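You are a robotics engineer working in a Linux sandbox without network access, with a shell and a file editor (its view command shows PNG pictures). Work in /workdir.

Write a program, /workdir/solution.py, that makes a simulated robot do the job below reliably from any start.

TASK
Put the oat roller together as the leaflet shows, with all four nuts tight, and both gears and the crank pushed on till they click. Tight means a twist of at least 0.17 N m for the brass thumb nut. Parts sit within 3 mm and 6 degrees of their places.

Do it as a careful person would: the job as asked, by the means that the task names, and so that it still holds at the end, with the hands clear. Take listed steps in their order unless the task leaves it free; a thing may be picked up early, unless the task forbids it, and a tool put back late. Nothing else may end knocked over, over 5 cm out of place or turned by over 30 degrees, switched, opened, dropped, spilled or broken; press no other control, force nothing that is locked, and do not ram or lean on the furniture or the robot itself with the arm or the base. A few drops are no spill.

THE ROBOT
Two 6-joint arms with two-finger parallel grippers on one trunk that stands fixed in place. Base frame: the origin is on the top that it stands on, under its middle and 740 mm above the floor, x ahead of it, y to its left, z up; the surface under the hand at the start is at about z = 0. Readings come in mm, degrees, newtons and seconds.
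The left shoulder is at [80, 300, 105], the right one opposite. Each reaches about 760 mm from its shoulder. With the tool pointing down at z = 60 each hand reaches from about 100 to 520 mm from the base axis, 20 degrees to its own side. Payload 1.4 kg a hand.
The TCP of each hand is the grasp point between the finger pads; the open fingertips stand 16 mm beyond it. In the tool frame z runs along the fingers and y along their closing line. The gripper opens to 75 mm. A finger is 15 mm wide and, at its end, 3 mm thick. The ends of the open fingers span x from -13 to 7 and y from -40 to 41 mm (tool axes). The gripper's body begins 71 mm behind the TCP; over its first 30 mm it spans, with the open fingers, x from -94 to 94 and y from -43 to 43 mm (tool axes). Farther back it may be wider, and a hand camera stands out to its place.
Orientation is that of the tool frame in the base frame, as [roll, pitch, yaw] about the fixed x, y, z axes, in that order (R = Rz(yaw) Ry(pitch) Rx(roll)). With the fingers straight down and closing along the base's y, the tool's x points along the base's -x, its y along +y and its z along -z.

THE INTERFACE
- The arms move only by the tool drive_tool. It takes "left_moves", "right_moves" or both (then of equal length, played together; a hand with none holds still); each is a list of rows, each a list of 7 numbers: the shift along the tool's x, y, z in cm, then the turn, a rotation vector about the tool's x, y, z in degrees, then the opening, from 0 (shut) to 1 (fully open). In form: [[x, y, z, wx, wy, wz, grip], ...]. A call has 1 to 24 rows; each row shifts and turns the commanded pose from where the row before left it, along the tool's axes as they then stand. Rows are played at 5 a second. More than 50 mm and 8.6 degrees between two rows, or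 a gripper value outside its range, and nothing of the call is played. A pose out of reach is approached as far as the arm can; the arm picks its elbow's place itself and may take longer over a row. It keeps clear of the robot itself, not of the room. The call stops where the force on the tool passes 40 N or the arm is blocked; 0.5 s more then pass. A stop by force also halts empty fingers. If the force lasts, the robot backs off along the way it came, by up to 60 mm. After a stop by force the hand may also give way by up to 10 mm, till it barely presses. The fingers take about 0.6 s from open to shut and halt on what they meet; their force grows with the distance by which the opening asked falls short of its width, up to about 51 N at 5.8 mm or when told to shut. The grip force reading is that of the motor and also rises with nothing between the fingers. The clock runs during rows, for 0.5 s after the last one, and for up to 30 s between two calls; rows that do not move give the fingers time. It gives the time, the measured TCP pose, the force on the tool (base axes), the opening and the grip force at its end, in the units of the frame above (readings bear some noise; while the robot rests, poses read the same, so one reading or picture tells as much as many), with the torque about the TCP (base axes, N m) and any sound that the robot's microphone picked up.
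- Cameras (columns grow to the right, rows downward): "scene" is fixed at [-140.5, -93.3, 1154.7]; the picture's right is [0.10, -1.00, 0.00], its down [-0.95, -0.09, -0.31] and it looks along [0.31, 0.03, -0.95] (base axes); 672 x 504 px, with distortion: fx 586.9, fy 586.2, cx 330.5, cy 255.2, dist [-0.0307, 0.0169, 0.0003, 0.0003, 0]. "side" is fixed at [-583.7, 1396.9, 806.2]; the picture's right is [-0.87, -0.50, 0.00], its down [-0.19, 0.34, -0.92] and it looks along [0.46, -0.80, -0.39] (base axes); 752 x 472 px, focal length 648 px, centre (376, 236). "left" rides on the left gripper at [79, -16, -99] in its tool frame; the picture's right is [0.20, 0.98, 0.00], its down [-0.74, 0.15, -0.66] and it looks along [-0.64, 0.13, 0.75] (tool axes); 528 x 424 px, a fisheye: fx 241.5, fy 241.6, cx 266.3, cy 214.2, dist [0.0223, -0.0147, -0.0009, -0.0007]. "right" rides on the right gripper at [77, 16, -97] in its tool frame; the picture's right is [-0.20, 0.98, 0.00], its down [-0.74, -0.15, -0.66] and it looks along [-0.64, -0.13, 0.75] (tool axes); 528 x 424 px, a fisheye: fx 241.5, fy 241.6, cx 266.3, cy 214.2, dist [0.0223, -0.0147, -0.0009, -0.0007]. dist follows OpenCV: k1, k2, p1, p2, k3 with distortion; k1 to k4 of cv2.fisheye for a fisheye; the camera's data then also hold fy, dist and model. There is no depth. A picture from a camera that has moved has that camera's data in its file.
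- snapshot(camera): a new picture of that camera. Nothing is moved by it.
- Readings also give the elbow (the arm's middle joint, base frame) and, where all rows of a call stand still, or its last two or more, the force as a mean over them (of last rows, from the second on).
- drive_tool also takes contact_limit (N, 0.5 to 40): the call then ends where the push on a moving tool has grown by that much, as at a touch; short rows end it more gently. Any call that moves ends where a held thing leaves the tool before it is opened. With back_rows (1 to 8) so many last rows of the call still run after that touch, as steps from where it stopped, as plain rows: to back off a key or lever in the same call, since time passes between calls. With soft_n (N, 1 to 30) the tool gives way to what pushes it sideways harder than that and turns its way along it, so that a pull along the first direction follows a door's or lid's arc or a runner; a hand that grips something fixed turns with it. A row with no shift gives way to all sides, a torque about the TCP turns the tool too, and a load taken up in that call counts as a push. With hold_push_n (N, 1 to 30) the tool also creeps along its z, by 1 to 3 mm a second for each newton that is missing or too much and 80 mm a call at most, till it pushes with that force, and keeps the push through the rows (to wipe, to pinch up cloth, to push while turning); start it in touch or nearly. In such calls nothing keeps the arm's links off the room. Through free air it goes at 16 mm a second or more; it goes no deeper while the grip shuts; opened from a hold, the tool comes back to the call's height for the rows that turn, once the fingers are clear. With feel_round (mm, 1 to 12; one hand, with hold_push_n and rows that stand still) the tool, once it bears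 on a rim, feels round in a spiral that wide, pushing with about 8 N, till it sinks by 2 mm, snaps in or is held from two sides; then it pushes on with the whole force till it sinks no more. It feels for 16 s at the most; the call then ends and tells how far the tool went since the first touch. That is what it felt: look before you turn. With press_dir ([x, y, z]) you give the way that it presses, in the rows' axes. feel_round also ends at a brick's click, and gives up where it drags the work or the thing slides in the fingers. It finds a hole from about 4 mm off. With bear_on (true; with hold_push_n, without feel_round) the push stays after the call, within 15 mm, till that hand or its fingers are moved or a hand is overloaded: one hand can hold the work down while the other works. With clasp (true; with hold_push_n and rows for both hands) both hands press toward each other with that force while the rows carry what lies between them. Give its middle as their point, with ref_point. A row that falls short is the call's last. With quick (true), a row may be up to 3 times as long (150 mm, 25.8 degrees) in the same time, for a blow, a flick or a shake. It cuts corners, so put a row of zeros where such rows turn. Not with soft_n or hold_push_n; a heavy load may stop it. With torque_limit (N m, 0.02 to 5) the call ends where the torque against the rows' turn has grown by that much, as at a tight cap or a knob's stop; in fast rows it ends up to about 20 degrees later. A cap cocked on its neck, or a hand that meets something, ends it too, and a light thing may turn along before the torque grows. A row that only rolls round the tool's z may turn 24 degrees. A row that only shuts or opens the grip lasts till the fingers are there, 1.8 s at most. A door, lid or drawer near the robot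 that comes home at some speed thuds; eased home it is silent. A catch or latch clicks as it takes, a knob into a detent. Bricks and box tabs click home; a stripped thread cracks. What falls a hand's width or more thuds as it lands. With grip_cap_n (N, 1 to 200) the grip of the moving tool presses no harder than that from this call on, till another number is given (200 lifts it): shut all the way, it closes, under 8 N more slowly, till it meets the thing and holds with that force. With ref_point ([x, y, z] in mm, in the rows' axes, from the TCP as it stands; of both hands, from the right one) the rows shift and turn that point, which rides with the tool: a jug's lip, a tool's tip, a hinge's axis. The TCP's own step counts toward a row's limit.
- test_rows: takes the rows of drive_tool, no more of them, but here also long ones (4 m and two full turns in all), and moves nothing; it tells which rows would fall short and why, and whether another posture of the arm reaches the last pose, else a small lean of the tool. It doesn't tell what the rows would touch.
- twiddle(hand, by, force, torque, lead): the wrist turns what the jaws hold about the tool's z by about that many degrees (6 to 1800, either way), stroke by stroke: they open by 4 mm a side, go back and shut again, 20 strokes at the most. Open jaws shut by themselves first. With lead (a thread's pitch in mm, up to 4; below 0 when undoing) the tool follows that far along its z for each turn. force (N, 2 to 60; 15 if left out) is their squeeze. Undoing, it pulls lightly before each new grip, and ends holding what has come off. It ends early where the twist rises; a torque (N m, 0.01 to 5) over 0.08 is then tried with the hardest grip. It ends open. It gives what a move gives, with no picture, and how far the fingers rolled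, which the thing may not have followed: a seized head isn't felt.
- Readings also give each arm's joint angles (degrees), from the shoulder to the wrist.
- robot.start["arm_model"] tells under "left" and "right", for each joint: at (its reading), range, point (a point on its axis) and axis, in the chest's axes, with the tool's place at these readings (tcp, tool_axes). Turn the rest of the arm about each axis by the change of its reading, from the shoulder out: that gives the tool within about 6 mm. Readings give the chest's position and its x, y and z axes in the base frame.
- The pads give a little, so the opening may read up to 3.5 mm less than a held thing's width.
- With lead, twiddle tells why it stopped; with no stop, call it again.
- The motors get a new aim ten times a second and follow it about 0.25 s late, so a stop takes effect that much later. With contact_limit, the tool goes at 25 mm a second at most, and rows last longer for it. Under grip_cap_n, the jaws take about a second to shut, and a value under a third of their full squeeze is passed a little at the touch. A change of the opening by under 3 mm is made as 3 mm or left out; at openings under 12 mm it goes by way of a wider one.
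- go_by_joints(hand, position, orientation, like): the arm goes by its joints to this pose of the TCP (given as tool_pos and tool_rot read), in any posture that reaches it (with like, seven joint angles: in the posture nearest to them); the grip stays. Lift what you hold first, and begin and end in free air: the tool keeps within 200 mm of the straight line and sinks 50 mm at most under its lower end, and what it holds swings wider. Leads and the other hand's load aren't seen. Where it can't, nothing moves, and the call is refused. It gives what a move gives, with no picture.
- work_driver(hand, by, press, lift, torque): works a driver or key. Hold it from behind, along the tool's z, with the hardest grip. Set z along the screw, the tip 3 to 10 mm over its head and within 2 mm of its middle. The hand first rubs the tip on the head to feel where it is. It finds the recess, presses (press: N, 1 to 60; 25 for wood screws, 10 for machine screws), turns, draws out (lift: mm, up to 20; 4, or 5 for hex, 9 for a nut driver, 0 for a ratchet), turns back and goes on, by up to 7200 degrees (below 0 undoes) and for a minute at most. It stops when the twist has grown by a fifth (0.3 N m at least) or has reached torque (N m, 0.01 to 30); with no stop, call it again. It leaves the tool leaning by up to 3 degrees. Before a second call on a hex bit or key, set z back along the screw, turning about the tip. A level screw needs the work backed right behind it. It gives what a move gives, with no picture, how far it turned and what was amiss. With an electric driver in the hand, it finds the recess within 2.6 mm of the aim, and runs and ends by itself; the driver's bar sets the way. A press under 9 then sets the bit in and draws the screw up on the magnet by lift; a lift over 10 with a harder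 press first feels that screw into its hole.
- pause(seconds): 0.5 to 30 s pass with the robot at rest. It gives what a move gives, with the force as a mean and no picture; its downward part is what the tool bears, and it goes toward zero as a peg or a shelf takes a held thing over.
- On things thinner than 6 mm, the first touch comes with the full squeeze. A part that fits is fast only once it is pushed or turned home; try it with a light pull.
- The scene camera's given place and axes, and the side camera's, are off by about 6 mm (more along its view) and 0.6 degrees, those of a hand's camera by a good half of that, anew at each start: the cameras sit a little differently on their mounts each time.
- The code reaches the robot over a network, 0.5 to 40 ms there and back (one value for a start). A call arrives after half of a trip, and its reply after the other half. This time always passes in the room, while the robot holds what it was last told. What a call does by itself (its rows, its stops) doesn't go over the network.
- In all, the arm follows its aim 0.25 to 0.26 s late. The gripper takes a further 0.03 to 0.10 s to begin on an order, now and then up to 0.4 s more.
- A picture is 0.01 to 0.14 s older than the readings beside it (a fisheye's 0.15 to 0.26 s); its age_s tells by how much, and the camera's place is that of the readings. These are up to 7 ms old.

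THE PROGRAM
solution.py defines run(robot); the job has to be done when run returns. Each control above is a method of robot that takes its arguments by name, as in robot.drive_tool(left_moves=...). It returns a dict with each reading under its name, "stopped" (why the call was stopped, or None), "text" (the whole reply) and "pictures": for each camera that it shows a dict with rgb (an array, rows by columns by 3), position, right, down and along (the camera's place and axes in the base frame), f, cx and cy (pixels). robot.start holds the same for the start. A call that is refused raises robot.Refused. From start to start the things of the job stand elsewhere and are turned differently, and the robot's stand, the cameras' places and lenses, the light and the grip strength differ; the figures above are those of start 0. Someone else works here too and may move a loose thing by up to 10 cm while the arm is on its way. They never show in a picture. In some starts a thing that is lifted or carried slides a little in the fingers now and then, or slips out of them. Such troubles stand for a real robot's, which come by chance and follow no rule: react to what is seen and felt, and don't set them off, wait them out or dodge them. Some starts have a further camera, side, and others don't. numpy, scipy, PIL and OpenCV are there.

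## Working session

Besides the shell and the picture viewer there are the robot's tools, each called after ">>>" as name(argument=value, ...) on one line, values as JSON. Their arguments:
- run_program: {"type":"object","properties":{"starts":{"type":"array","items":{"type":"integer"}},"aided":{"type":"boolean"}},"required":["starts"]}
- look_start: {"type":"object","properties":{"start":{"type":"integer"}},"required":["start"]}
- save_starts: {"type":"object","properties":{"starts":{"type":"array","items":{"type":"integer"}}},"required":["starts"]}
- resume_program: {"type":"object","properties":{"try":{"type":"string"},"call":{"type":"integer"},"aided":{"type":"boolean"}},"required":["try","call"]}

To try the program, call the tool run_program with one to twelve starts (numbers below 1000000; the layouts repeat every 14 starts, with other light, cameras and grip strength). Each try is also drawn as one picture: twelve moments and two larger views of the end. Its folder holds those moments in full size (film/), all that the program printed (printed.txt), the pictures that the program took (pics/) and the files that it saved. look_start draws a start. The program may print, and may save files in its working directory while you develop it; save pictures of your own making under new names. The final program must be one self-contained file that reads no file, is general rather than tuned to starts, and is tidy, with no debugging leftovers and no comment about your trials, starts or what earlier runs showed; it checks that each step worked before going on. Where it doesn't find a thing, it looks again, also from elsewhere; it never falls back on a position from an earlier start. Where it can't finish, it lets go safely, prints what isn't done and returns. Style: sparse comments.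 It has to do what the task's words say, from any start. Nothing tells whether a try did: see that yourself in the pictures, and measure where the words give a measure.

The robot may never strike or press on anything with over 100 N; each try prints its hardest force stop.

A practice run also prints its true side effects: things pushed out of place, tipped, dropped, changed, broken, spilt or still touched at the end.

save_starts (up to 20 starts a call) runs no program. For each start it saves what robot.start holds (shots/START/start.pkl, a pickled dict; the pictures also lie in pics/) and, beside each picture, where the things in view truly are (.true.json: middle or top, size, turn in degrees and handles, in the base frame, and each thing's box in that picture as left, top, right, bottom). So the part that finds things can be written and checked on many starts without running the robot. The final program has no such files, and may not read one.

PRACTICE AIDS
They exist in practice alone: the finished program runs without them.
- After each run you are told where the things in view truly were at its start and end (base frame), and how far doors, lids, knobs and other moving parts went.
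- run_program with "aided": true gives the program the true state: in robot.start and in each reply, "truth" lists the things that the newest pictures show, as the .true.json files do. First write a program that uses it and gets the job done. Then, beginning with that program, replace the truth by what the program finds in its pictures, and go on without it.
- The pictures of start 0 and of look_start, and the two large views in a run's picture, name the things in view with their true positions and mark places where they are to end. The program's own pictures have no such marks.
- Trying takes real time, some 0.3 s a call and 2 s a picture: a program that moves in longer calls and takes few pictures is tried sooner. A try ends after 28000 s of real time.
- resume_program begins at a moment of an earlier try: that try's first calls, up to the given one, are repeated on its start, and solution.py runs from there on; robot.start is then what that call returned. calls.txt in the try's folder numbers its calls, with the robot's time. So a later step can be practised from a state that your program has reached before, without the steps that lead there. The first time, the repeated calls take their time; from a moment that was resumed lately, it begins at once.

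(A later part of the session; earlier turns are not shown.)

```bash
cd /workdir; cat src/a_geom.py src/b_shape.py src/c_view.py src/d_parts.py
```

```text
from contextlib import suppress
from copy import copy
from functools import cached_property, lru_cache
from itertools import islice, product
from types import SimpleNamespace

import cv2
import numpy as np
from scipy.linalg import block_diag
from scipy.ndimage import maximum_filter
from scipy.spatial import ConvexHull, cKDTree
from scipy.spatial.distance import cdist
from scipy.spatial.transform import Rotation


# ---------------------------------------------------------------- poses

def unit(v):
    v = np.asarray(v, float)
    return v / (np.linalg.norm(v, axis=-1, keepdims=True) + 1e-12)


def rotvec(w):
    return cv2.Rodrigues(np.asarray(w, float))[0]


def log_rot(R):
    return Rotation.from_matrix(R).as_rotvec()


def pose(R=None, p=(0, 0, 0)):
    T = np.eye(4)
    if R is not None:
        T[:3, :3] = R
    T[:3, 3] = p
    return T


def shift(x=0.0, y=0.0, z=0.0):
    return pose(None, (x, y, z))


def turn(axis, deg):
    a = np.radians(deg)
    i, j = (axis + 1) % 3, (axis + 2) % 3
    T = np.zeros(np.shape(a) + (4, 4))
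    T[..., axis, axis] = T[..., 3, 3] = 1
    T[..., i, i] = T[..., j, j] = np.cos(a)
    T[..., j, i] = np.sin(a)
    T[..., i, j] = -T[..., j, i]
    return T


def rx(deg):
    return turn(0, deg)


def ry(deg):
    return turn(1, deg)


def rz(deg):
    return turn(2, deg)


def inv(T):
    return np.linalg.inv(T)


def apply(T, P):
    P = np.asarray(P, float)
    if T.ndim == 2:
        return P @ T[:3, :3].T + T[:3, 3]
    return P @ np.swapaxes(T[..., :3, :3], -1, -2) + (T[..., None, :3, 3] if P.ndim > 1 else T[..., :3, 3])


def moved(T, d):
    T = T.copy()
    T[..., :3, 3] += d
    return T


def nudge(T, twist):
    """T moved by a small turn and shift given in its own frame."""
    return T @ pose(rotvec(twist[:3]), twist[3:])


def twist_of(T):
    return np.r_[log_rot(T[:3, :3]), T[:3, 3]]


def adjoint(T):
    R = T[:3, :3]
    return np.block([[R, np.zeros((3, 3))], [np.cross(T[:3, 3], R.T).T, R]])


def gap(A, B):
    """Distance (mm) and angle (degrees) between two poses."""
    c = (np.trace(A[:3, :3].T @ B[:3, :3]) - 1) / 2
    return float(np.linalg.norm(A[:3, 3] - B[:3, 3])), float(np.degrees(np.arccos(np.clip(c, -1, 1))))


def blend(A, B, t):
    R = A[:3, :3] @ rotvec(t * log_rot(A[:3, :3].T @ B[:3, :3]))
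    return pose(R, (1 - t) * A[:3, 3] + t * B[:3, 3])


def yaw_of(T):
    return float(np.degrees(np.arctan2(T[1, 0] - T[0, 1], T[0, 0] + T[1, 1])))


def wrap(deg):
    return (deg + 180.0) % 360.0 - 180.0


DOWN = ry(180)


# ---------------------------------------------------------------- cameras

class Lens:
    def __init__(self, pic):
        self.fx, self.fy = pic['f'], pic.get('fy', pic['f'])
        self.cx, self.cy = pic['cx'], pic['cy']
        self.fish = pic.get('model') == 'fisheye'
        self.k = np.zeros(5)
        if pic.get('dist') is not None:
            self.k[:len(pic['dist'])] = pic['dist']
        self.h, self.w = pic['rgb'].shape[:2]

    def _bend(self, x, y):
        k1, k2, p1, p2, k3 = self.k
        r2 = np.minimum(x * x + y * y, 2.0)
        g = 1 + r2 * (k1 + r2 * (k2 + r2 * k3))
        return (x * g + 2 * p1 * x * y + p2 * (r2 + 2 * x * x),
                y * g + p1 * (r2 + 2 * y * y) + 2 * p2 * x * y)

    def _swell(self, t):
        t2 = np.minimum(t * t, 2.2)
        k = self.k
        return 1 + t2 * (k[0] + t2 * (k[1] + t2 * (k[2] + t2 * k[3])))

    def project(self, P):
        P = np.asarray(P, float)
        x, y, z = P[..., 0], P[..., 1], P[..., 2]
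        if self.fish:
            r = np.sqrt(x * x + y * y) + 1e-9
            t = np.arctan2(r, z)
            s = t * self._swell(t) / r
            x, y = x * s, y * s
        else:
            z = np.maximum(z, 1e-3)
            x, y = self._bend(x / z, y / z)
        return np.stack([self.cx + self.fx * x, self.cy + self.fy * y], -1)

    def rays(self, uv):
        uv = np.asarray(uv, float)
        a, b = (uv[..., 0] - self.cx) / self.fx, (uv[..., 1] - self.cy) / self.fy
        if self.fish:
            r = np.sqrt(a * a + b * b) + 1e-9
            t = r
            for _ in range(8):
                t = r / self._swell(t)
            return np.stack([a / r * np.sin(t), b / r * np.sin(t), np.cos(t)], -1)
        x, y = a, b
        for _ in range(8):
            u, v = self._bend(x, y)
            x, y = x + a - u, y + b - v
        return unit(np.stack([x, y, np.ones_like(x)], -1))


def camera_pose(pic):
    u, _, vt = np.linalg.svd(np.array([pic['right'], pic['down'], pic['along']], float).T)
    return pose(u @ vt, pic['position'])


# ---------------------------------------------------------------- arm kinematics

UPPER, FORE, WRIST = 264.0, np.array([60.0, 245.0]), 74.0
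TCP_FROM_WRIST = np.array([44.2, 0.0, 166.2])
STRAIGHT = float(np.degrees(np.arctan2(*FORE)))
Q_LOW = np.array([-148.0, -88, 2, -88, 2, -118])
Q_HIGH = np.array([173.0, 118, 175, 88, 178, 118])


class Chain:
    """Joints: yaw, three pitches, wrist swing, wrist roll."""

    def __init__(self, side):
        self.sign = -1.0 if side == 'left' else 1.0
        self.foot = np.array([60.0, -300.0 * self.sign, 104.8])

    def frames(self, q):
        q = np.moveaxis(np.asarray(q, float), -1, 0)
        F = [shift(*self.foot) @ rz(self.sign * q[0])]
        F.append(F[-1] @ shift(20) @ ry(q[1]))
        F.append(F[-1] @ shift(z=UPPER) @ ry(q[2]))
        F.append(F[-1] @ shift(-FORE[0], 0, FORE[1]) @ ry(q[3]))
        F.append(F[-1] @ shift(z=WRIST) @ rx(self.sign * (q[4] - 90)))
        F.append(F[-1] @ rz(self.sign * q[5]))
        return F

    def forward(self, q):
        return self.frames(q)[-1] @ shift(*TCP_FROM_WRIST)

    def axes(self, F):
        return [s * f[..., :3, k] for f, k, s in zip(F, (2, 1, 1, 1, 0, 2), (self.sign, 1, 1, 1, self.sign, self.sign))]

    def effort(self, q, point, force):
        """Joint torques (N m) that put a force (base axes) on a point given in the tool frame."""
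        F = self.frames(q)
        p = apply(F[-1], TCP_FROM_WRIST + point)
        return np.stack([np.sum(a * np.cross(p - f[..., :3, 3], force), -1) for f, a in zip(F, self.axes(F))], -1) / 1000

    def inverse(self, T):
        """Joint angles for one pose or a stack of poses, and the least margin to a limit (degrees)."""
        R = T[..., :3, :3]
        w = T[..., :3, 3] - R @ TCP_FROM_WRIST - self.foot
        yaw = np.arctan2(w[..., 1], w[..., 0])
        c, s = np.cos(yaw)[..., None], np.sin(yaw)[..., None]
        out, across, up = c * R[..., 0, :] + s * R[..., 1, :], c * R[..., 1, :] - s * R[..., 0, :], R[..., 2, :]
        pitch = np.arctan2(out[..., 2], up[..., 2]) % (2 * np.pi)
        swing = -np.arcsin(np.clip(across[..., 2], -1, 1))
        roll = np.arctan2(across[..., 0], across[..., 1])
        r = np.hypot(w[..., 0], w[..., 1]) - 20 - WRIST * np.sin(pitch)
        z = w[..., 2] - WRIST * np.cos(pitch)
        fore, kink = np.hypot(*FORE), np.arctan2(*FORE)
        cos_elbow = (r * r + z * z - UPPER ** 2 - fore ** 2) / (2 * UPPER * fore)
        elbow = np.arccos(np.clip(cos_elbow, -1, 1))
        shoulder = np.arctan2(r, z) - np.arctan2(fore * np.sin(elbow), UPPER + fore * np.cos(elbow))
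        q = np.degrees(np.stack([self.sign * yaw, shoulder, elbow + kink, pitch - shoulder - elbow - kink,
                                 np.pi / 2 + self.sign * swing, self.sign * roll], -1))
        margin = np.minimum(q - Q_LOW, Q_HIGH - q).min(-1)
        stretch = np.where(cos_elbow < 1, np.degrees(elbow) - 8, -8 - 100 * (cos_elbow - 1))
        return q, np.minimum(margin, stretch)


# ---------------------------------------------------------------- shapes

PAINTS = ('table', 'dark', 'green', 'red', 'brass', 'white', 'steel', 'wood')


class Shape:
    """A union of convex solids, with sampled creases, cylinder limbs and surface points."""

    def __init__(self, step=2.5):
        self.step = step
        self.solids, self.corners, self.paint = [], [], []
        self.lines, self.marks, self.rods = [], [], []

    def _along(self, a, b):
        a, b = np.asarray(a, float), np.asarray(b, float)
        n = int(np.linalg.norm(b - a) / self.step + 0.63) or 1
        return a + np.outer((np.arange(n) + 0.5) / n, b - a), np.tile(unit(b - a), (n, 1))

    def _circle(self, centre, axis, r, n=None):
        n = n or max(12, int(2 * np.pi * r / self.step))
        u, v = np.eye(3)[(axis + 1) % 3], np.eye(3)[(axis + 2) % 3]
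        t = 2 * np.pi * (np.arange(n)[:, None] + 0.5) / n
        return centre + r * (np.cos(t) * u + np.sin(t) * v), np.cos(t) * v - np.sin(t) * u

    def loft(self, a, b, paint, creases=True):
        """The convex solid between two matching polygons."""
        a, b = np.asarray(a, float), np.asarray(b, float)
        a2, b2 = np.roll(a, -1, 0), np.roll(b, -1, 0)
        normals = unit(np.vstack([np.cross(a, a2).sum(0), np.cross(b, b2).sum(0), np.cross(b2 - a, b - a2)]))
        corners = np.vstack([a, b])
        normals *= np.sign(np.sum(normals * (np.vstack([a[0], b[0], a]) - corners.mean(0)), 1))[:, None]
        self.solids.append(np.c_[normals, -(corners @ normals.T).max(0)])
        self.corners.append(corners)
        self.paint.append(paint)
        if creases:
            for ends in ((a, a2), (b, b2), (a, b)):
                self.lines += [self._along(p, q) for p, q in zip(*ends)]
        return self

    def prism(self, axis, lo, hi, outline, paint):
        return self.loft(*[[np.roll([h, *p], axis) for p in outline] for h in (lo, hi)], paint)

    def box(self, x, y, z, paint):
        return self.prism(2, *z, [(x[0], y[0]), (x[1], y[0]), (x[1], y[1]), (x[0], y[1])], paint)

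    def rod(self, axis, lo, hi, r, paint, at=(0, 0), r_hi=None, rims=(True, True)):
        ends, radii = [np.roll([h, *at], axis).astype(float) for h in (lo, hi)], (r, r_hi or r)
        self.loft(*[self._circle(e, axis, s, 12 if r < 8 else 20)[0] for e, s in zip(ends, radii)], paint, False)
        self.lines += [self._circle(e, axis, s) for e, s, rim in zip(ends, radii, rims) if rim]
        if r_hi is None:
            centres, axes = self._along(*ends)
            self.rods.append(np.c_[centres, axes, np.full(len(centres), r)])
        return self

    def hole(self, axis, level, r, at=(0, 0)):
        self.marks.append(self._circle(np.roll([level, *at], axis), axis, r))
        return self

    def depth(self, P):
        """Signed distance (a lower bound) of points from each solid."""
        return np.maximum.reduceat(P @ self.planes[:, :3].T + self.planes[:, 3], self.first, -1)

    def near(self, P, margin):
        """Which points lie within a margin of the box round some solid."""
        found = np.zeros(len(P), bool)
        x, y, z = P.T
        for low, high in self.boxes + [[-margin], [margin]]:
            found |= (z > low[2]) & (z < high[2]) & (x > low[0]) & (x < high[0]) & (y > low[1]) & (y < high[1])
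        return found

    def clears(self, P, margin):
        return bool(np.all(self.depth(P[self.near(P, margin + 2)]) > margin))

    def done(self):
        self.boxes = np.array([(corners.min(0), corners.max(0)) for corners in self.corners])
        self.planes = np.vstack(self.solids)
        self.first = np.cumsum([0] + [len(s) for s in self.solids[:-1]])
        self.hull = np.vstack(self.corners)
        self.middle = (self.hull.min(0) + self.hull.max(0)) / 2
        self.radius = np.linalg.norm(self.hull - self.middle, axis=1).max()
        P, D = (np.vstack(x) for x in zip(*self.lines))
        u = unit(np.cross(D, [0.31, 0.53, 0.79]))
        t = np.arange(16)[:, None, None] * np.pi / 8
        inside = self.depth(P + 0.7 * (np.cos(t) * u + np.sin(t) * np.cross(D, u))).min(-1) < 1e-6
        count = inside.sum(0)
        crease = (count < 7) | ((count > 9) & (count < 15))
        P, D = (np.vstack(x) for x in zip((P[crease], D[crease]), *self.marks))
        rods = np.vstack(self.rods) if self.rods else np.zeros((0, 7))
        self.point = np.vstack([P, rods[:, :3], rods[:, :3]])
        self.along = np.vstack([D, rods[:, 3:6], rods[:, 3:6]])
        self.limb = np.r_[np.zeros(len(P)), rods[:, 6], -rods[:, 6]]
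        return self

    @cached_property
    def skin(self):
        """Points on the outer surface, and the paint at each."""
        points, paints, pitch = [], [], max(2.0, self.step / 3)
        for corners, paint in zip(self.corners, self.paint):
            a, b = np.split(corners, 2)
            a2, b2 = np.roll(a, -1, 0), np.roll(b, -1, 0)
            quads = list(zip(a, a2, b, b2))
            quads += [(p, q, cap.mean(0), cap.mean(0)) for cap, cap2 in ((a, a2), (b, b2)) for p, q in zip(cap, cap2)]
            for p, q, r, s in quads:
                u = np.linspace(0, 1, int(max(np.linalg.norm(q - p), np.linalg.norm(s - r)) / pitch) + 2)[:, None]
                v = np.linspace(0, 1, int(np.linalg.norm(r - p) / pitch) + 2)[:, None, None]
                points.append(((1 - v) * (p + u * (q - p)) + v * (r + u * (s - r))).reshape(-1, 3))
                paints.append(np.full(len(points[-1]), PAINTS.index(paint)))
        P, paints = np.vstack(points), np.concatenate(paints)
        keep = np.unique(np.round(P / (1.5 * pitch)).astype(int), axis=0, return_index=True)[1]
        keep = keep[self.depth(P[keep]).min(1) > -0.3]
        return P[keep], paints[keep]

    @cached_property
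    def balls(self):
        """Spheres (x, y, z, radius) that cover the surface."""
        P = self.skin[0]
        cell = np.unique(np.round(P / 24).astype(int), axis=0, return_inverse=True)[1].ravel()
        groups = [P[cell == k] for k in range(cell.max() + 1)]
        centres = [(g.min(0) + g.max(0)) / 2 for g in groups]
        return np.array([[*c, np.linalg.norm(g - c, axis=1).max()] for c, g in zip(centres, groups)])

    def edges(self, eye):
        """Edge points as seen from eye (in the shape's frame)."""
        v = eye - self.point
        v -= self.along * np.sum(v * self.along, 1)[:, None]
        s = np.abs(self.limb) / np.maximum(np.linalg.norm(v, axis=1), 2 * np.abs(self.limb) + 1e-6)
        v = unit(v)
        return (self.point + (np.abs(self.limb) * s)[:, None] * v
                + (self.limb * np.sqrt(1 - s * s))[:, None] * np.cross(self.along, v))

    def cast(self, eye, P, swell=0.0):
        """Fraction of the way from eye to each point at which each solid is entered (inf: missed)."""
        a = self.planes[:, :3] @ eye + self.planes[:, 3] - swell
        b = (P - eye) @ self.planes[:, :3].T
        t = -a / np.where(np.abs(b) < 1e-9, 1e-9, b)
        enter = np.maximum.reduceat(np.where(b <= -1e-9, t, 0.0), self.first, 1)
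        leave = np.minimum.reduceat(np.where(b > -1e-9, t, np.inf), self.first, 1)
        return np.where(enter < leave, enter, np.inf)

    def hides(self, eye, P, swell=-0.25):
        d = unit(P - eye)
        c = self.middle - eye
        near = np.flatnonzero(np.linalg.norm(c - d * np.maximum(d @ c, 0)[:, None], axis=1) < self.radius + abs(swell))
        out = np.zeros(len(P), bool)
        if len(near):
            out[near] = self.cast(eye, P[near], swell).min(1) < 1
        return out


# ---------------------------------------------------------------- pictures

def lookup(image, uv, mode=cv2.INTER_LINEAR):
    flat = np.clip(np.asarray(uv, np.float32).reshape(-1, 2), -9, 9000)
    grid = np.zeros((len(flat) // 512 + 1, 512, 2), np.float32)
    grid.reshape(-1, 2)[:len(flat)] = flat
    out = cv2.remap(image, grid, None, mode).reshape(grid.size // 2, -1)[:len(flat)]
    return out.reshape(uv.shape[:-1] + image.shape[2:])


class View:
    def __init__(self, pic):
        self.lens = Lens(pic)
        self.rgb = pic['rgb'][..., :3].astype(np.float32)
        self.soft = cv2.GaussianBlur(self.rgb, (0, 0), 0.5)
        grain = np.abs(self.rgb - cv2.blur(self.rgb, (3, 3)))[self.rgb.sum(2) > 60]
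        self.floor = 2.0 + 1.2 * float(np.median(grain))
        self.fields = {}
        self.free = np.ones(self.rgb.shape[:2], np.uint8)

    def field(self, blur):
        """Edge strength with its doubled direction angle, blurred."""
        if not self.fields:
            im = cv2.GaussianBlur(self.rgb, (0, 0), 0.8)
            gx, gy = cv2.Scharr(im, -1, 1, 0) / 32, cv2.Scharr(im, -1, 0, 1) / 32
            a, b = (gx * gx - gy * gy).sum(2), 2 * (gx * gy).sum(2)
            power = np.hypot(a, b)
            size = np.sqrt(power)
            local = cv2.dilate(size, np.ones((5, 5), np.uint8))
            scale = power / (power + 4 * self.floor ** 2) * size / (local + 1e-3) / (power + 1e-3)
            self.fields[0] = np.dstack([a * scale, b * scale]).astype(np.float32)
        if blur not in self.fields:
            self.fields[blur] = cv2.GaussianBlur(self.fields[0], (0, 0), blur) * np.float32(np.hypot(1, blur))
        return self.fields[blur]

    def inside(self, Pc, uv):
        ok = (uv[..., 0] > 3) & (uv[..., 0] < self.lens.w - 4) & (uv[..., 1] > 3) & (uv[..., 1] < self.lens.h - 4)
        return ok & (unit(Pc)[..., 2] > 0.47) & (lookup(self.free, uv, cv2.INTER_NEAREST) > 0)

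    def trace(self, Pc, Dc):
        """Pixels of edge points, their normals, and the pixels moved along these per mm."""
        uv = self.lens.project(Pc)
        J = np.stack([self.lens.project(Pc + 0.05 * e) - uv for e in np.eye(3)], -1) / 0.05
        t = np.einsum('nij,nj->ni', J, Dc)
        n = unit(t)[:, ::-1] * [1, -1]
        return uv, n, np.einsum('ni,nij->nj', n, J), np.linalg.norm(t, axis=1)

    def peaks(self, uv, n, reach):
        """Offsets along n of the colour edges near uv, and their strengths (0 to 1)."""
        s = np.arange(-reach - 1, reach + 1.01, 0.5)
        line = uv[:, None] + s[:, None] * n[:, None]
        t = (n[:, ::-1] * [1, -1])[:, None]
        profile = sum(lookup(self.soft, line + k * t, cv2.INTER_CUBIC) for k in (-1, 0, 1)) / 3
        g = np.linalg.norm(profile[:, 2:] - profile[:, :-2], axis=2)
        a, b, c = g[:, :-2], g[:, 1:-1], g[:, 2:]
        offset = s[2:-2] + 0.25 * np.clip((a - c) / np.minimum(a - 2 * b + c, -1e-6), -1, 1)
        strength = b * b / (b * b + 6 * self.floor ** 2) * np.sqrt(b / (b.max(1, keepdims=True) + 1e-6))
        return offset, np.where((b >= a) & (b > c) & (b > self.floor), strength, 0.0)


def associate(offset, strength, expected, spread):
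    """The likeliest edge for each point, and its weight."""
    like = strength * np.exp(-0.5 * ((offset - expected[:, None]) / spread) ** 2)
    rows, best = np.arange(len(like)), like.argmax(1)
    return offset[rows, best], like[rows, best] ** 2 / (like.sum(1) + 0.1) / 0.9


# ---------------------------------------------------------------- the kit
# Kit frame: origin under the middle of the base, x along the rollers toward the gears, y toward the back stop.

PLATE, FRAME_TOP, BAR_TOP, STUD_TOP, SHAFT_Z = 20.0, 102.0, 112.0, 124.0, 96.5
STUD_X, STUD_Y, ROLLER_Y = 39.0, 42.0, 16.0
STUDS = [(a * STUD_X, b * STUD_Y) for a in (-1, 1) for b in (-1, 1)]
CRADLE_SEATS = ((-30, 25.5), (30, 25.5))


def add_walls(s, lo, hi, wall, paint):
    def ring(x, y, z):
        return [(-x, -y, z), (x, -y, z), (x, y, z), (-x, y, z)]
    loops = [(ring(x, y, z), ring(x - wall, y - wall, z)) for x, y, z in (lo, hi)]
    for k in range(4):
        s.loft(*[[out[k - 1], out[k], inner[k], inner[k - 1]] for out, inner in loops], paint)


def add_roller(s, kind, at=(0, 0)):
    fluted = kind == 'fluted roller'
    s.rod(0, -30, 30, 15.5, 'steel' if fluted else 'dark', at).rod(0, -46, -30, 4.9, 'steel', at)
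    s.rod(0, 30, 72 if fluted else 48, 4.9, 'steel', at)
    if not fluted:
        s.rod(0, 48, 58.5, 4, 'steel', at)


@lru_cache(None)
def shape_of(kind, stock=()):
    s = Shape(1.5 if kind in ('nut', 'white gear', 'brass gear') else 2.5)
    if kind == 'base':
        s.box((-85, 85), (-72, 72), (4, 18.8), 'dark').box((-26, 26), (59.5, 66), (18.8, 30), 'dark')
        for at in STUDS:
            s.rod(2, 18.8, STUD_TOP, 2.9, 'steel', at)
    elif kind == 'frame':
        s.box((-7.9, 7.9), (-54, 54), (0, 71.5), 'green').box((7.9, 22), (-54, 54), (0, 6), 'green')
        s.prism(0, -7.9, 7.9, [(-10.5, 71.5), (10.5, 71.5), (10.5, 80), (8.5, 82), (-8.5, 82), (-10.5, 80)], 'green')
        s.loft(*[[(x, -46, 6), (x, 46, 6), (x, 3, 58), (x, -3, 58)] for x in (7.9, 10.6)], 'green', False)
        for a in (-1, 1):
            s.prism(0, -7.9, 7.9, [(a * 21.5, 71.5), (a * 54, 71.5), (a * 54, 82), (a * 23.5, 82), (a * 21.5, 80)], 'green')
            s.hole(2, 82, 3.9, (0, a * STUD_Y))
    elif kind == 'bar':
        s.box((-8, 8), (-54, 54), (0, 9.8), 'steel').rod(2, 9.8, 21, 2.3, 'steel')
        s.hole(2, 9.8, 3.8, (0, -STUD_Y)).hole(2, 9.8, 3.8, (0, STUD_Y))
    elif kind == 'nut':
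        s.rod(2, 4, 15, 11.75, 'brass').hole(2, 15, 3.1)
    elif kind == 'white gear':
        s.rod(2, 0, 12, 17.6, 'white').hole(2, 12, 3.8).hole(2, 0, 3.8)
    elif kind == 'brass gear':
        s.rod(2, 0, 12, 14.2, 'brass').hole(2, 12, 5).hole(2, 0, 5)
    elif kind in ROLLERS:
        add_roller(s, kind)
    elif kind == 'crank':
        s.rod(0, 0, 17, 10.8, 'green').hole(0, 0, 5).box((11.2, 17), (-6.5, 6.5), (-55, 0), 'green')
        s.rod(0, 11.2, 17, 6.5, 'green', (0, -55)).rod(0, 21, 58, 11, 'wood', (0, -55), rims=(False, False))
        s.rod(0, 58, 61, 11, 'wood', (0, -55), 8, rims=(False, True))
    elif kind == 'hopper':
        levels = [(30, 20.6, 0), (30, 20.6, 26), (54, 46, 66), (54, 46, 76)]
        for lo, hi in zip(levels, levels[1:]):
            add_walls(s, lo, hi, 3, 'white')
        for a in (-1, 1):
            s.box((a * 30, a * 47), (-20, 20), (0, 4.5), 'white').hole(2, 4.5, 3.6, (a * STUD_X, 0))
    elif kind == 'lid':
        s.box((-56, 56), (-48, 48), (6, 10.8), 'red').box((-49, 49), (-41, 41), (0, 6), 'red').rod(2, 15, 33, 12.5, 'red')
    elif kind == 'box':
        add_walls(s, (29, 58.4, 0), (29, 58.4, 40), 4.4, 'wood')
        s.box((-25, 25), (-55, 55), (0, 4), 'wood').rod(1, -77.5, -62.5, 9.4, 'red', (22, 0))
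        s.rod(1, -62.5, -58.4, 5.5, 'red', (22, 0))
    elif kind == 'cradle':
        s.box((-50, 50), (-48, 48), (0, 4), 'wood')
        for x in ((-44, -34), (34, 44)):
            s.box(x, (-48, 48), (4, 20.5), 'wood')
            for y in ((-48, -37.4), (-22.6, 22.6), (37.4, 48)):
                s.box(x, y, (20.5, 29.5), 'wood')
        for roller, at in zip(stock, CRADLE_SEATS):
            add_roller(s, roller, at)
    elif kind == 'leaflet':
        s.step = 12
        s.prism(1, -213, 213, [(0, 0), (263, 152), (0, 152)], 'steel')
    return s.done()


ROUND = ('nut', 'white gear', 'brass gear')
ROLLERS = ('fluted roller', 'black roller')
COUNT = {'base': 1, 'leaflet': 1, 'lid': 1, 'hopper': 1, 'frame': 2, 'cradle': 1, 'fluted roller': 1, 'black roller': 1,
         'box': 1, 'crank': 1, 'bar': 2, 'white gear': 1, 'brass gear': 1, 'nut': 4}
WEIGHT = {'frame': 4.0, 'bar': 1.3, 'fluted roller': 3.5, 'black roller': 3.5, 'hopper': 0.8, 'lid': 0.8,
          'box': 0.6, 'crank': 0.6}


# ---------------------------------------------------------------- the hand (tool frame)

FINGER = [(15.4, 5.5, -5, 0, 3.1, 3.1), (0, 5.7, -18.4, 0, 5.4, 5), (-30.6, 6.5, -46, 2, 14.5, 4), (-60, 6.1, -80, 3.6, 28, 15)]
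FINGER_BULK = [(16, 7, -7, 0, 3.2, 3.2), (0, 7, -21, 0, 5.8, 5.8), (-31, 7.5, -49, 0, 15, 12), (-71, 8, -94, 0, 32, 30)]


def camera_mount(sign):
    R = np.array([[-sign * 0.2029, -0.7385, -0.6430], [0.9792, -sign * 0.1531, -sign * 0.1331], [0, -0.6566, 0.7542]])
    u, _, vt = np.linalg.svd(R)
    return pose(u @ vt, (79.0, sign * 16.4, -99.5))


def add_fingers(s, sections, opening):
    for side in (-1, 1):
        loops = [[(x, side * (opening / 2 + y), z) for x, y in ((front, inner), (front, outer), (back, rear), (back, inner))]
                 for z, front, back, inner, outer, rear in sections]
        for a, b in zip(loops, loops[1:]):
            s.loft(a, b, 'dark', False)
            s.marks += [s._along(p, q) for p, q in zip(a, b)]
        s.marks += [s._along(loops[0][k], loops[0][k - 1]) for k in range(4)]
    s.lines = s.marks[:1]


@lru_cache(64)
def finger_shape(opening):
    s = Shape(1.5)
    add_fingers(s, FINGER, opening)
    return s.done()


@lru_cache(256)
def hand_shape(opening, sign=None):
    """The room that the hand takes; with sign, that arm's camera is included."""
    s = Shape(12)
    add_fingers(s, FINGER_BULK, opening)
    half = max(45, opening / 2 + 32)
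    s.box((-94, 8), (-half, half), (-84, -62), 'dark').box((-88, 0), (-48, 48), (-100, -84), 'dark')
    s.rod(2, -200, -100, 33, 'dark', (-44, 0))
    if sign:
        y = sign * 16.4
        s.box((60, 99), (y - 17, y + 17), (-120, -82), 'dark').box((-20, 70), sorted((-sign * 8, y + sign * 7)), (-124, -96), 'dark')
    return s.done()
```

```bash
cd /workdir; cat src/e_world.py
```

```text
# ---------------------------------------------------------------- what is known: one Kalman filter for arms, cameras and things

def spread(turn_deg, shift_mm):
    return np.r_[np.radians(np.broadcast_to(turn_deg, 3)), np.broadcast_to(shift_mm, 3)].astype(float)


class Thing:
    """A rigid thing; rel is its pose on its parent (a hand, another thing, or the table if None)."""

    def __init__(self, world, kind):
        self.kind, self.shape = kind, shape_of(kind)
        self.at = world.add(np.ones(6))
        self.rel, self.parent = np.eye(4), None
        self.lost, self.match, self.shown, self.sure = True, None, 1.0, 1.0
        self.stood, self.seat, self.turned, self.clicked, self.done = None, None, 0.0, False, False

    @property
    def pose(self):
        return self.rel if self.parent is None else self.parent.pose @ self.rel

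    @property
    def middle(self):
        return apply(self.pose, self.shape.middle)

    def jacobian(self, size):
        J = np.zeros((6, size)) if self.parent is None else adjoint(inv(self.rel)) @ self.parent.jacobian(size)
        J[:, self.at] += np.eye(6)
        return J

    def save(self):
        return self.rel

    def correct(self, saved, dx):
        self.rel = nudge(saved, dx[self.at])


class Track:
    """The edges of one shape that a picture should show."""

    def __init__(self, view, shape, Z, blockers, thing=None):
        self.view, self.thing, self.shape = view, thing, shape
        eye = inv(Z)[:3, 3]
        P = self.shape.edges(eye)
        Pc = apply(Z, P)
        shown = np.flatnonzero(view.inside(Pc, view.lens.project(Pc)))
        for shape, B, swell in [(self.shape, Z, -0.25)] + blockers:
            if len(shown):
                I = inv(B)
                shown = shown[~shape.hides(I[:3, 3], apply(I, Pc[shown]), swell)]
        self.shown = shown
        self.slop = np.zeros(6)
        if len(shown):
            self.lay(Z)

    def lay(self, Z):
        self.Z = Z
        self.P = self.shape.edges(inv(Z)[:3, 3])[self.shown]
        self.uv, self.n, g, length = self.view.trace(apply(Z, self.P), self.shape.along[self.shown] @ Z[:3, :3].T)
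        g = g @ Z[:3, :3]
        self.J = np.c_[np.cross(self.P, g), g]
        self.share = np.minimum(length * self.shape.step / 3, 1)

    def measure(self, Z, reach):
        self.lay(Z)
        self.offset, self.strength = self.view.peaks(self.uv, self.n, reach)

    def normal_equations(self, change, blur):
        offset, w = associate(self.offset, self.strength, self.J @ change, blur)
        self.hit = w * (np.abs(offset - self.J @ change) < 1.0)
        w = w * self.share / (0.3 + 0.4 * blur * blur)
        return self.J.T @ (self.J * w[:, None]), self.J.T @ (w * offset)

    @property
    def quality(self):
        return float(np.minimum(self.hit * 1.6, 1) @ self.share / self.share.sum())

    def slide(self, limit, rng):
        """A sample of the edge points: pixels, doubled normal angles, and how the pixels move with the pose."""
        i = rng.permutation(len(self.P))[:limit]
        J = np.stack([self.view.lens.project(apply(nudge(self.Z, e), self.P[i])) - self.uv[i] for e in np.eye(6) * 1e-3], -1)
        n = self.n[i]
        return self.uv[i], np.c_[n[:, 0] ** 2 - n[:, 1] ** 2, 2 * n[:, 0] * n[:, 1]] * self.share[i, None], J * 1e3


class FingerTrack(Track):
    """The outline of the dark fingers against whatever lies behind them."""

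    def __init__(self, view, hand, Z):
        self.view, self.thing, self.shape = view, hand, finger_shape(round(hand.opening, 1))
        self.shown, self.slop = np.arange(len(self.shape.point)), np.zeros(6)
        self.lay(Z)
        eye, d = inv(Z)[:3, 3], unit(self.J[:, 3:])
        a, b = (self.shape.hides(eye, eye + (self.P + k * d - eye) * 3, 0) for k in (0.7, -0.7))
        self.shown = np.flatnonzero((a != b) & (self.uv[:, 1] < 270))
        self.outward = np.where(a, -1, 1)[self.shown, None, None]
        self.lay(Z)

    def measure(self, Z, reach):
        super().measure(Z, reach)
        n, grey = self.n[:, None], self.view.soft.mean(2)
        inner, outer = (lookup(grey, self.uv[:, None] + self.offset[..., None] * n + k * self.outward * n) for k in (-2, 2))
        self.strength = self.strength * (outer > 1.3 * inner)


def root(S):
    values, vectors = np.linalg.eigh(S)
    return vectors * np.sqrt(np.maximum(values, 0))


def search(parts, rng, count=3000, starts=5):
    """Of unit-normal draws g, the one that best lays edge pixels uv + J g on the edges seen: (score, g)."""
    def score(G, blur):
        total = sum(np.einsum('mni,ni->m', lookup(view.field(blur), uv + (G @ J.reshape(-1, size).T).reshape(len(G), -1, 2)), angle)
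                    for view, uv, angle, J in parts)
        return total / weight - 0.003 * np.sum(G * G, 1)

    J = np.concatenate([p[3] for p in parts])
    size, weight = J.shape[2], sum(np.abs(p[2]).sum() for p in parts)
    metric = np.einsum('nij,nik->jk', J, J) / len(J)
    G = rng.normal(size=(count, size)) * 1.3
    G = G[np.argsort(-score(G, 2.5))[:200]]
    found = []
    while len(G) and len(found) < starts:
        g = G[0]
        G = G[np.einsum('mj,jk,mk->m', G - g, metric, G - g) > 9]
        for pixels, blur in ((2.0, 2.5), (1.2, 1.2), (0.8, 1.2), (0.5, 1.2)):
            tries = g + rng.normal(size=(25 * size, size)) @ root(inv(metric / pixels ** 2 + 4 * np.eye(size))).T
            tries[0] = g
            scores = score(tries, blur)
            g = tries[scores.argmax()]
        found.append((scores.max(), g))
    return max(found, key=lambda f: f[0])


class World:
    MODEL_ERROR = spread(0.12, 0.15)

    def __init__(self):
        self.P = np.zeros((0, 0))
        self.hands, self.eyes = [], []
        self.things = [Thing(self, kind) for kind, count in COUNT.items() for _ in range(count)]
        self.rng = np.random.default_rng(1)

    def add(self, sd):
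        start = len(self.P)
        self.P = block_diag(self.P, np.diag(np.square(sd)))
        return slice(start, len(self.P))

    def of(self, *kinds):
        return [t for t in self.things if t.kind in kinds]

    @property
    def known(self):
        return [t for t in self.things if not t.lost]

    def put(self, thing, rel, parent, sd, axes=None):
        """Sets a thing's pose anew; sd is along the axes of the pose `axes` (given in the thing's frame)."""
        thing.rel, thing.parent, thing.lost = rel, parent, False
        self.P[thing.at, :] = self.P[:, thing.at] = 0
        self.loosen(thing, sd, axes)

    def loosen(self, thing, sd, axes=None):
        A = np.eye(6) if axes is None else adjoint(axes)
        self.P[thing.at, thing.at] += A @ np.diag(np.square(sd)) @ A.T

    def hand_over(self, thing, parent):
        """Lets a thing ride on another parent from now on."""
        J, T = thing.jacobian(len(self.P)), thing.pose
        thing.parent, thing.rel = parent, T if parent is None else inv(parent.pose) @ T
        if parent is not None:
            J = J - adjoint(inv(thing.rel)) @ parent.jacobian(len(self.P))
        self.P[thing.at, :] = J @ self.P
        self.P[:, thing.at] = self.P @ J.T

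    def tie(self, thing, eye):
        """Takes in that a thing on the table was placed from one picture, and so shares that camera's error."""
        A, ray = np.zeros((6, 6)), apply(inv(eye.camera), thing.middle)
        for k, error in enumerate(np.eye(6) * 1e-4):
            C = nudge(eye.camera, error)
            way = C[:3, :3] @ ray
            spot = C[:3, 3] + way * (thing.middle[2] - C[2, 3]) / way[2]
            T = shift(*spot) @ rz(yaw_of(C @ inv(eye.camera))) @ shift(*-thing.middle) @ thing.pose
            A[:, k] = twist_of(inv(thing.pose) @ T) * 1e4
        self.P[thing.at, :] += A @ self.P[eye.at, :]
        self.P[:, thing.at] += self.P[:, eye.at] @ A.T

    def keep(self):
        return [(x, x.save()) for x in self.things + self.eyes]

    def pin(self, thing, rel, sd, axes=None):
        """Takes in that a thing must be at rel on its parent, to within sd."""
        A = np.eye(6) if axes is None else adjoint(axes)
        S = self.P[thing.at, thing.at] + A @ np.diag(np.square(sd)) @ A.T
        gain = self.P[:, thing.at] @ inv(S)
        self.correct(self.keep(), gain @ twist_of(inv(thing.rel) @ rel))
        self.P -= gain @ S @ gain.T

    def put_on_table(self, thing, T, mm, deg):
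        deg = 0.01 if thing.kind in ROUND and abs(T[2, 2]) > 0.9 else deg
        self.put(thing, T, None, spread((0.05, 0.05, deg), (mm, mm, 0.08)), pose(T[:3, :3].T, thing.shape.middle))

    def blockers(self, eye, skip):
        I = inv(eye.camera)
        out = [(t.shape, I @ t.pose, 0.6) for t in self.known if t is not skip]
        return out + [(hand_shape(round(h.opening)), I @ h.pose, 0.5 if h is eye else 12) for h in self.hands]

    def tracks(self, view, eye, things):
        I = inv(eye.camera)
        out = []
        for t in things:
            if not t.lost and t.kind != 'leaflet' and np.linalg.norm(apply(I, t.middle)) < eye.sight:
                track = Track(view, t.shape, I @ t.pose, self.blockers(eye, t), t)
                if len(track.shown) > 10 and track.share.sum() > 8:
                    out.append(track)
        return out

    def linearise(self, eye, tracks):
        size, I = len(self.P), inv(eye.camera)
        Jc = eye.camera_jacobian(size)
        Zs = [I @ t.thing.pose for t in tracks]
        return Zs, np.vstack([t.thing.jacobian(size) - adjoint(inv(Z)) @ Jc for t, Z in zip(tracks, Zs)])

    def solve(self, eye, tracks, state, schedule):
        """Iterated update; state holds the saved estimate and the correction so far."""
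        saved, dx = state
        R = block_diag(*[adjoint(shift(*t.shape.middle)) @ np.diag(self.MODEL_ERROR ** 2)
                         @ adjoint(shift(*t.shape.middle)).T for t in tracks])
        for reach, blur in schedule:
            Zs, A = self.linearise(eye, tracks)
            S = A @ self.P @ A.T + R
            for t, Z in zip(tracks, Zs):
                t.measure(nudge(Z, t.slop), reach)
            y = y0 = A @ dx + np.concatenate([t.slop for t in tracks])
            for _ in range(3):
                H, b = zip(*[t.normal_equations(d, blur) for t, d in zip(tracks, (y - y0).reshape(-1, 6))])
                H = block_diag(*H)
                gain = inv(np.eye(len(S)) + H @ S)
                u = gain @ (np.concatenate(b) + H @ y0)
                y = S @ u
            dx[:] = self.P @ A.T @ u
            for t, slop in zip(tracks, (R @ u).reshape(-1, 6)):
                t.slop = slop
            self.correct(saved, dx)
        B = self.P @ A.T
        return B @ gain @ H @ B.T

    def correct(self, saved, dx):
        for item, value in saved:
            item.correct(value, dx)

    def seek(self, view, eye, tracks, state, P):
        """A coarse search over what the covariance P leaves open; True if that was more than a pixel or two."""
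        A = self.linearise(eye, tracks)[1]
        parts = [t.slide(max(25, 300 // len(tracks)), self.rng) for t in tracks]
        L = root(P)
        J = np.concatenate([p[2] @ a for p, a in zip(parts, np.split(A @ L, len(tracks)))])
        _, sizes, ways = np.linalg.svd(J.reshape(-1, len(L)) / np.sqrt(len(J)), full_matrices=False)
        if sizes[0] < 1.3:
            return False
        ways = ways[:6].T
        _, g = search([(view, np.vstack([p[0] for p in parts]), np.vstack([p[1] for p in parts]), J @ ways)], self.rng)
        state[1][:] += L @ ways @ g
        self.correct(*state)
        return True

    def observe(self, eye, view, things=None, fingers=False):
        """Updates everything from one picture; each thing's match says how well it showed (None: not in view)."""
        things = self.things if things is None else things
        state = self.keep(), np.zeros(len(self.P))
        own = np.zeros(len(self.P), bool)
        for t in self.things:
            own[t.at] = True
        for t in things:
            t.match = None
        tracks = self.tracks(view, eye, things)
        fixed = [t for t in tracks if t.thing.parent is not eye]
        if fixed:
            P = self.P - self.P[:, own] @ np.linalg.solve(self.P[np.ix_(own, own)] + 1e-10 * np.eye(own.sum()), self.P[own])
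            if self.seek(view, eye, fixed, state, P if eye.settled else self.P):
                tracks = self.tracks(view, eye, things)
        sought = False
        for t in tracks:
            at, P = t.thing.at, np.zeros_like(self.P)
            P[at, at] = self.P[at, at]
            if eye.settled or t.thing.parent is eye:
                sought |= self.seek(view, eye, [t], state, P)
        if sought:
            tracks = self.tracks(view, eye, things)
        extra = [FingerTrack(view, eye, inv(eye.camera) @ eye.pose)] if fingers else []
        if not tracks + extra:
            return []
        wide = [(12, 6), (9, 4), (7, 3)] if not eye.settled else []
        self.solve(eye, tracks + extra, state, wide + [(5, 2), (4, 1.3), (3, 0.9)])
        for t in tracks:
            t.thing.match = t.quality
        good = [t for t in tracks if t.quality > 0.38] + [t for t in extra if t.quality > 0.5]
        if good:
            self.P -= self.solve(eye, good, state, [(3, 0.9), (3, 0.7)])
            self.P = (self.P + self.P.T) / 2
        else:
            self.correct(state[0], 0 * state[1])
        return tracks + extra

    def widen(self, eye, view, thing, spreads, axes):
        """Where a thing showed poorly, seeks it farther and farther off in the same picture."""
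        for sd in spreads:
            match, saved, P = thing.match, self.keep(), self.P.copy()
            if match is None or match > 0.62:
                break
            self.loosen(thing, sd, axes)
            self.observe(eye, view, [thing])
            if (thing.match or 0) < max(match + 0.06, 0.47):
                thing.match, self.P = match, P
                self.correct(saved, np.zeros(len(P)))


class FixedEye:
    sight, q = 3000.0, None

    def __init__(self, world, pic):
        self.camera, self.settled = camera_pose(pic), False
        self.at = world.add(spread(0.6, (5, 5, 12)))
        world.eyes.append(self)

    def camera_at(self, q):
        return self.camera

    def camera_jacobian(self, size):
        J = np.zeros((6, size))
        J[:, self.at] = np.eye(6)
        return J

    def save(self):
        return self.camera

    def correct(self, saved, dx):
        self.camera = nudge(saved, dx[self.at])


class ArmModel:
    """Where an arm truly is for given readings: the errors of its mount, its joints and its camera."""
    CAMERA, STAND, ZERO, SAG, GAIN, PLAY = (slice(6 * i, 6 * i + 6) for i in range(6))
    PLAY_SD = np.array([0.05, 0.05, 0.05, 0.1, 0.1, 0.1])
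    MID, USUAL_TORQUES = np.array([0, 10, 100, 60, 90, 0]), np.array([0, 6, 5, 0.3, 0, 0])
    MASSES = ((1, (0, 0, 132), 12), (2, (-50, 0, 120), 10), (3, (-40, 0, 50), 4.5), (4, (0, 0, 30), 4), (5, (14, 0, 71), 6))

    def __init__(self, world, side):
        self.world, self.side, self.chain = world, side, Chain(side)
        self.mount = camera_mount(self.chain.sign)
        self.error = np.zeros(36)
        self.at = world.add(np.r_[spread(0.3, (2, 2, 5)), spread((0.8, 0.8, 0.01), (8, 8, 4)), 1, 1, 1, 3, 3, 3,
                                  0, 0.08, 0.08, 0.5, 0.7, 0.7, np.full(6, 0.3), self.PLAY_SD])
        self.q = self.seen_at = self.MID
        self.opening, self.load, self.looks = 75.0, 0.0, 0
        world.hands.append(self)
        world.eyes.append(self)

    @property
    def settled(self):
        return self.looks > 1

    def torques(self, q):
        F = self.chain.frames(q)
        masses = [(k, apply(F[k], p), w) for k, p, w in self.MASSES + ((5, TCP_FROM_WRIST, self.load),)]
        out = []
        for j, a in enumerate(self.chain.axes(F)):
            m = sum(w * (p - F[j][..., :3, 3]) for k, p, w in masses if k >= j) / 1000
            out.append(m[..., 0] * a[..., 1] - m[..., 1] * a[..., 0])
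        return np.stack(out, -1)

    def stand(self, e):
        foot = shift(*self.chain.foot[:2])
        return nudge(foot, e[self.STAND]) @ inv(foot)

    def joint_error(self, q, e, torques):
        return e[self.ZERO] + e[self.SAG] * torques + e[self.GAIN] * (q - self.MID) / 100 + e[self.PLAY]

    def links(self, q, exact=True):
        torques, stand = self.torques(q) if exact else self.USUAL_TORQUES, self.stand(self.error)
        return [stand @ F for F in self.chain.frames(q + self.joint_error(q, self.error, torques))]

    def tool_at(self, q):
        return self.links(q)[-1] @ shift(*TCP_FROM_WRIST)

    def joints_for(self, T, exact=True):
        """The readings at which the tool is truly at T, and their least margin to a limit."""
        true, margin = self.chain.inverse(inv(self.stand(self.error)) @ T)
        q = true - self.joint_error(true, self.error, 0)
        q = true - self.joint_error(q, self.error, self.torques(q) if exact else self.USUAL_TORQUES)
        inner = np.minimum(q - Q_LOW, Q_HIGH - q).min(-1)
        return q, np.where(true[..., 2] < STRAIGHT + 0.01, margin, np.minimum(inner, np.minimum(q[..., 2], true[..., 2]) - STRAIGHT - 8))

    @property
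    def pose(self):
        key = self.q.tobytes() + self.error.tobytes() + bytes([int(10 * self.load)])
        if self.__dict__.get('key') != key:
            self.key, self.tool, self.slopes = key, self.tool_at(self.q), None
        return self.tool

    @property
    def camera(self):
        return self.pose @ nudge(self.mount, self.error[self.CAMERA])

    def camera_at(self, q):
        return self.tool_at(q) @ nudge(self.mount, self.error[self.CAMERA])

    @property
    def sight(self):
        return max(520.0, 1.7 * self.camera[2, 3])

    def jacobian(self, size):
        I = inv(self.pose)
        if self.slopes is None:
            torques = self.torques(self.q)
            true, stand = self.q + self.joint_error(self.q, self.error, torques), self.stand(self.error)
            D = I @ stand @ self.chain.forward(true + 1e-3 * np.eye(6))
            J = np.stack([D[:, 2, 1], D[:, 0, 2], D[:, 1, 0], *D[:, :3, 3].T]) * 1e3
            foot = adjoint(I @ stand @ shift(*self.chain.foot[:2]))
            self.slopes = np.hstack([np.zeros((6, 6)), foot, J, J * torques, J * (self.q - self.MID) / 100, J])
        out = np.zeros((6, size))
        out[:, self.at] = self.slopes
        return out

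    def camera_jacobian(self, size):
        J = adjoint(inv(self.camera) @ self.pose) @ self.jacobian(size)
        J[:, self.at.start:self.at.start + 6] += np.eye(6)
        return J

    def forget_play(self, keep):
        at, P = slice(self.at.stop - 6, self.at.stop), self.world.P
        self.error[self.PLAY] *= keep
        P[at, :] *= keep
        P[:, at] *= keep
        P[at, at] += np.diag(self.PLAY_SD ** 2 * (1 - keep * keep))

    def save(self):
        return self.error.copy()

    def correct(self, saved, dx):
        self.error = saved + dx[self.at]
```

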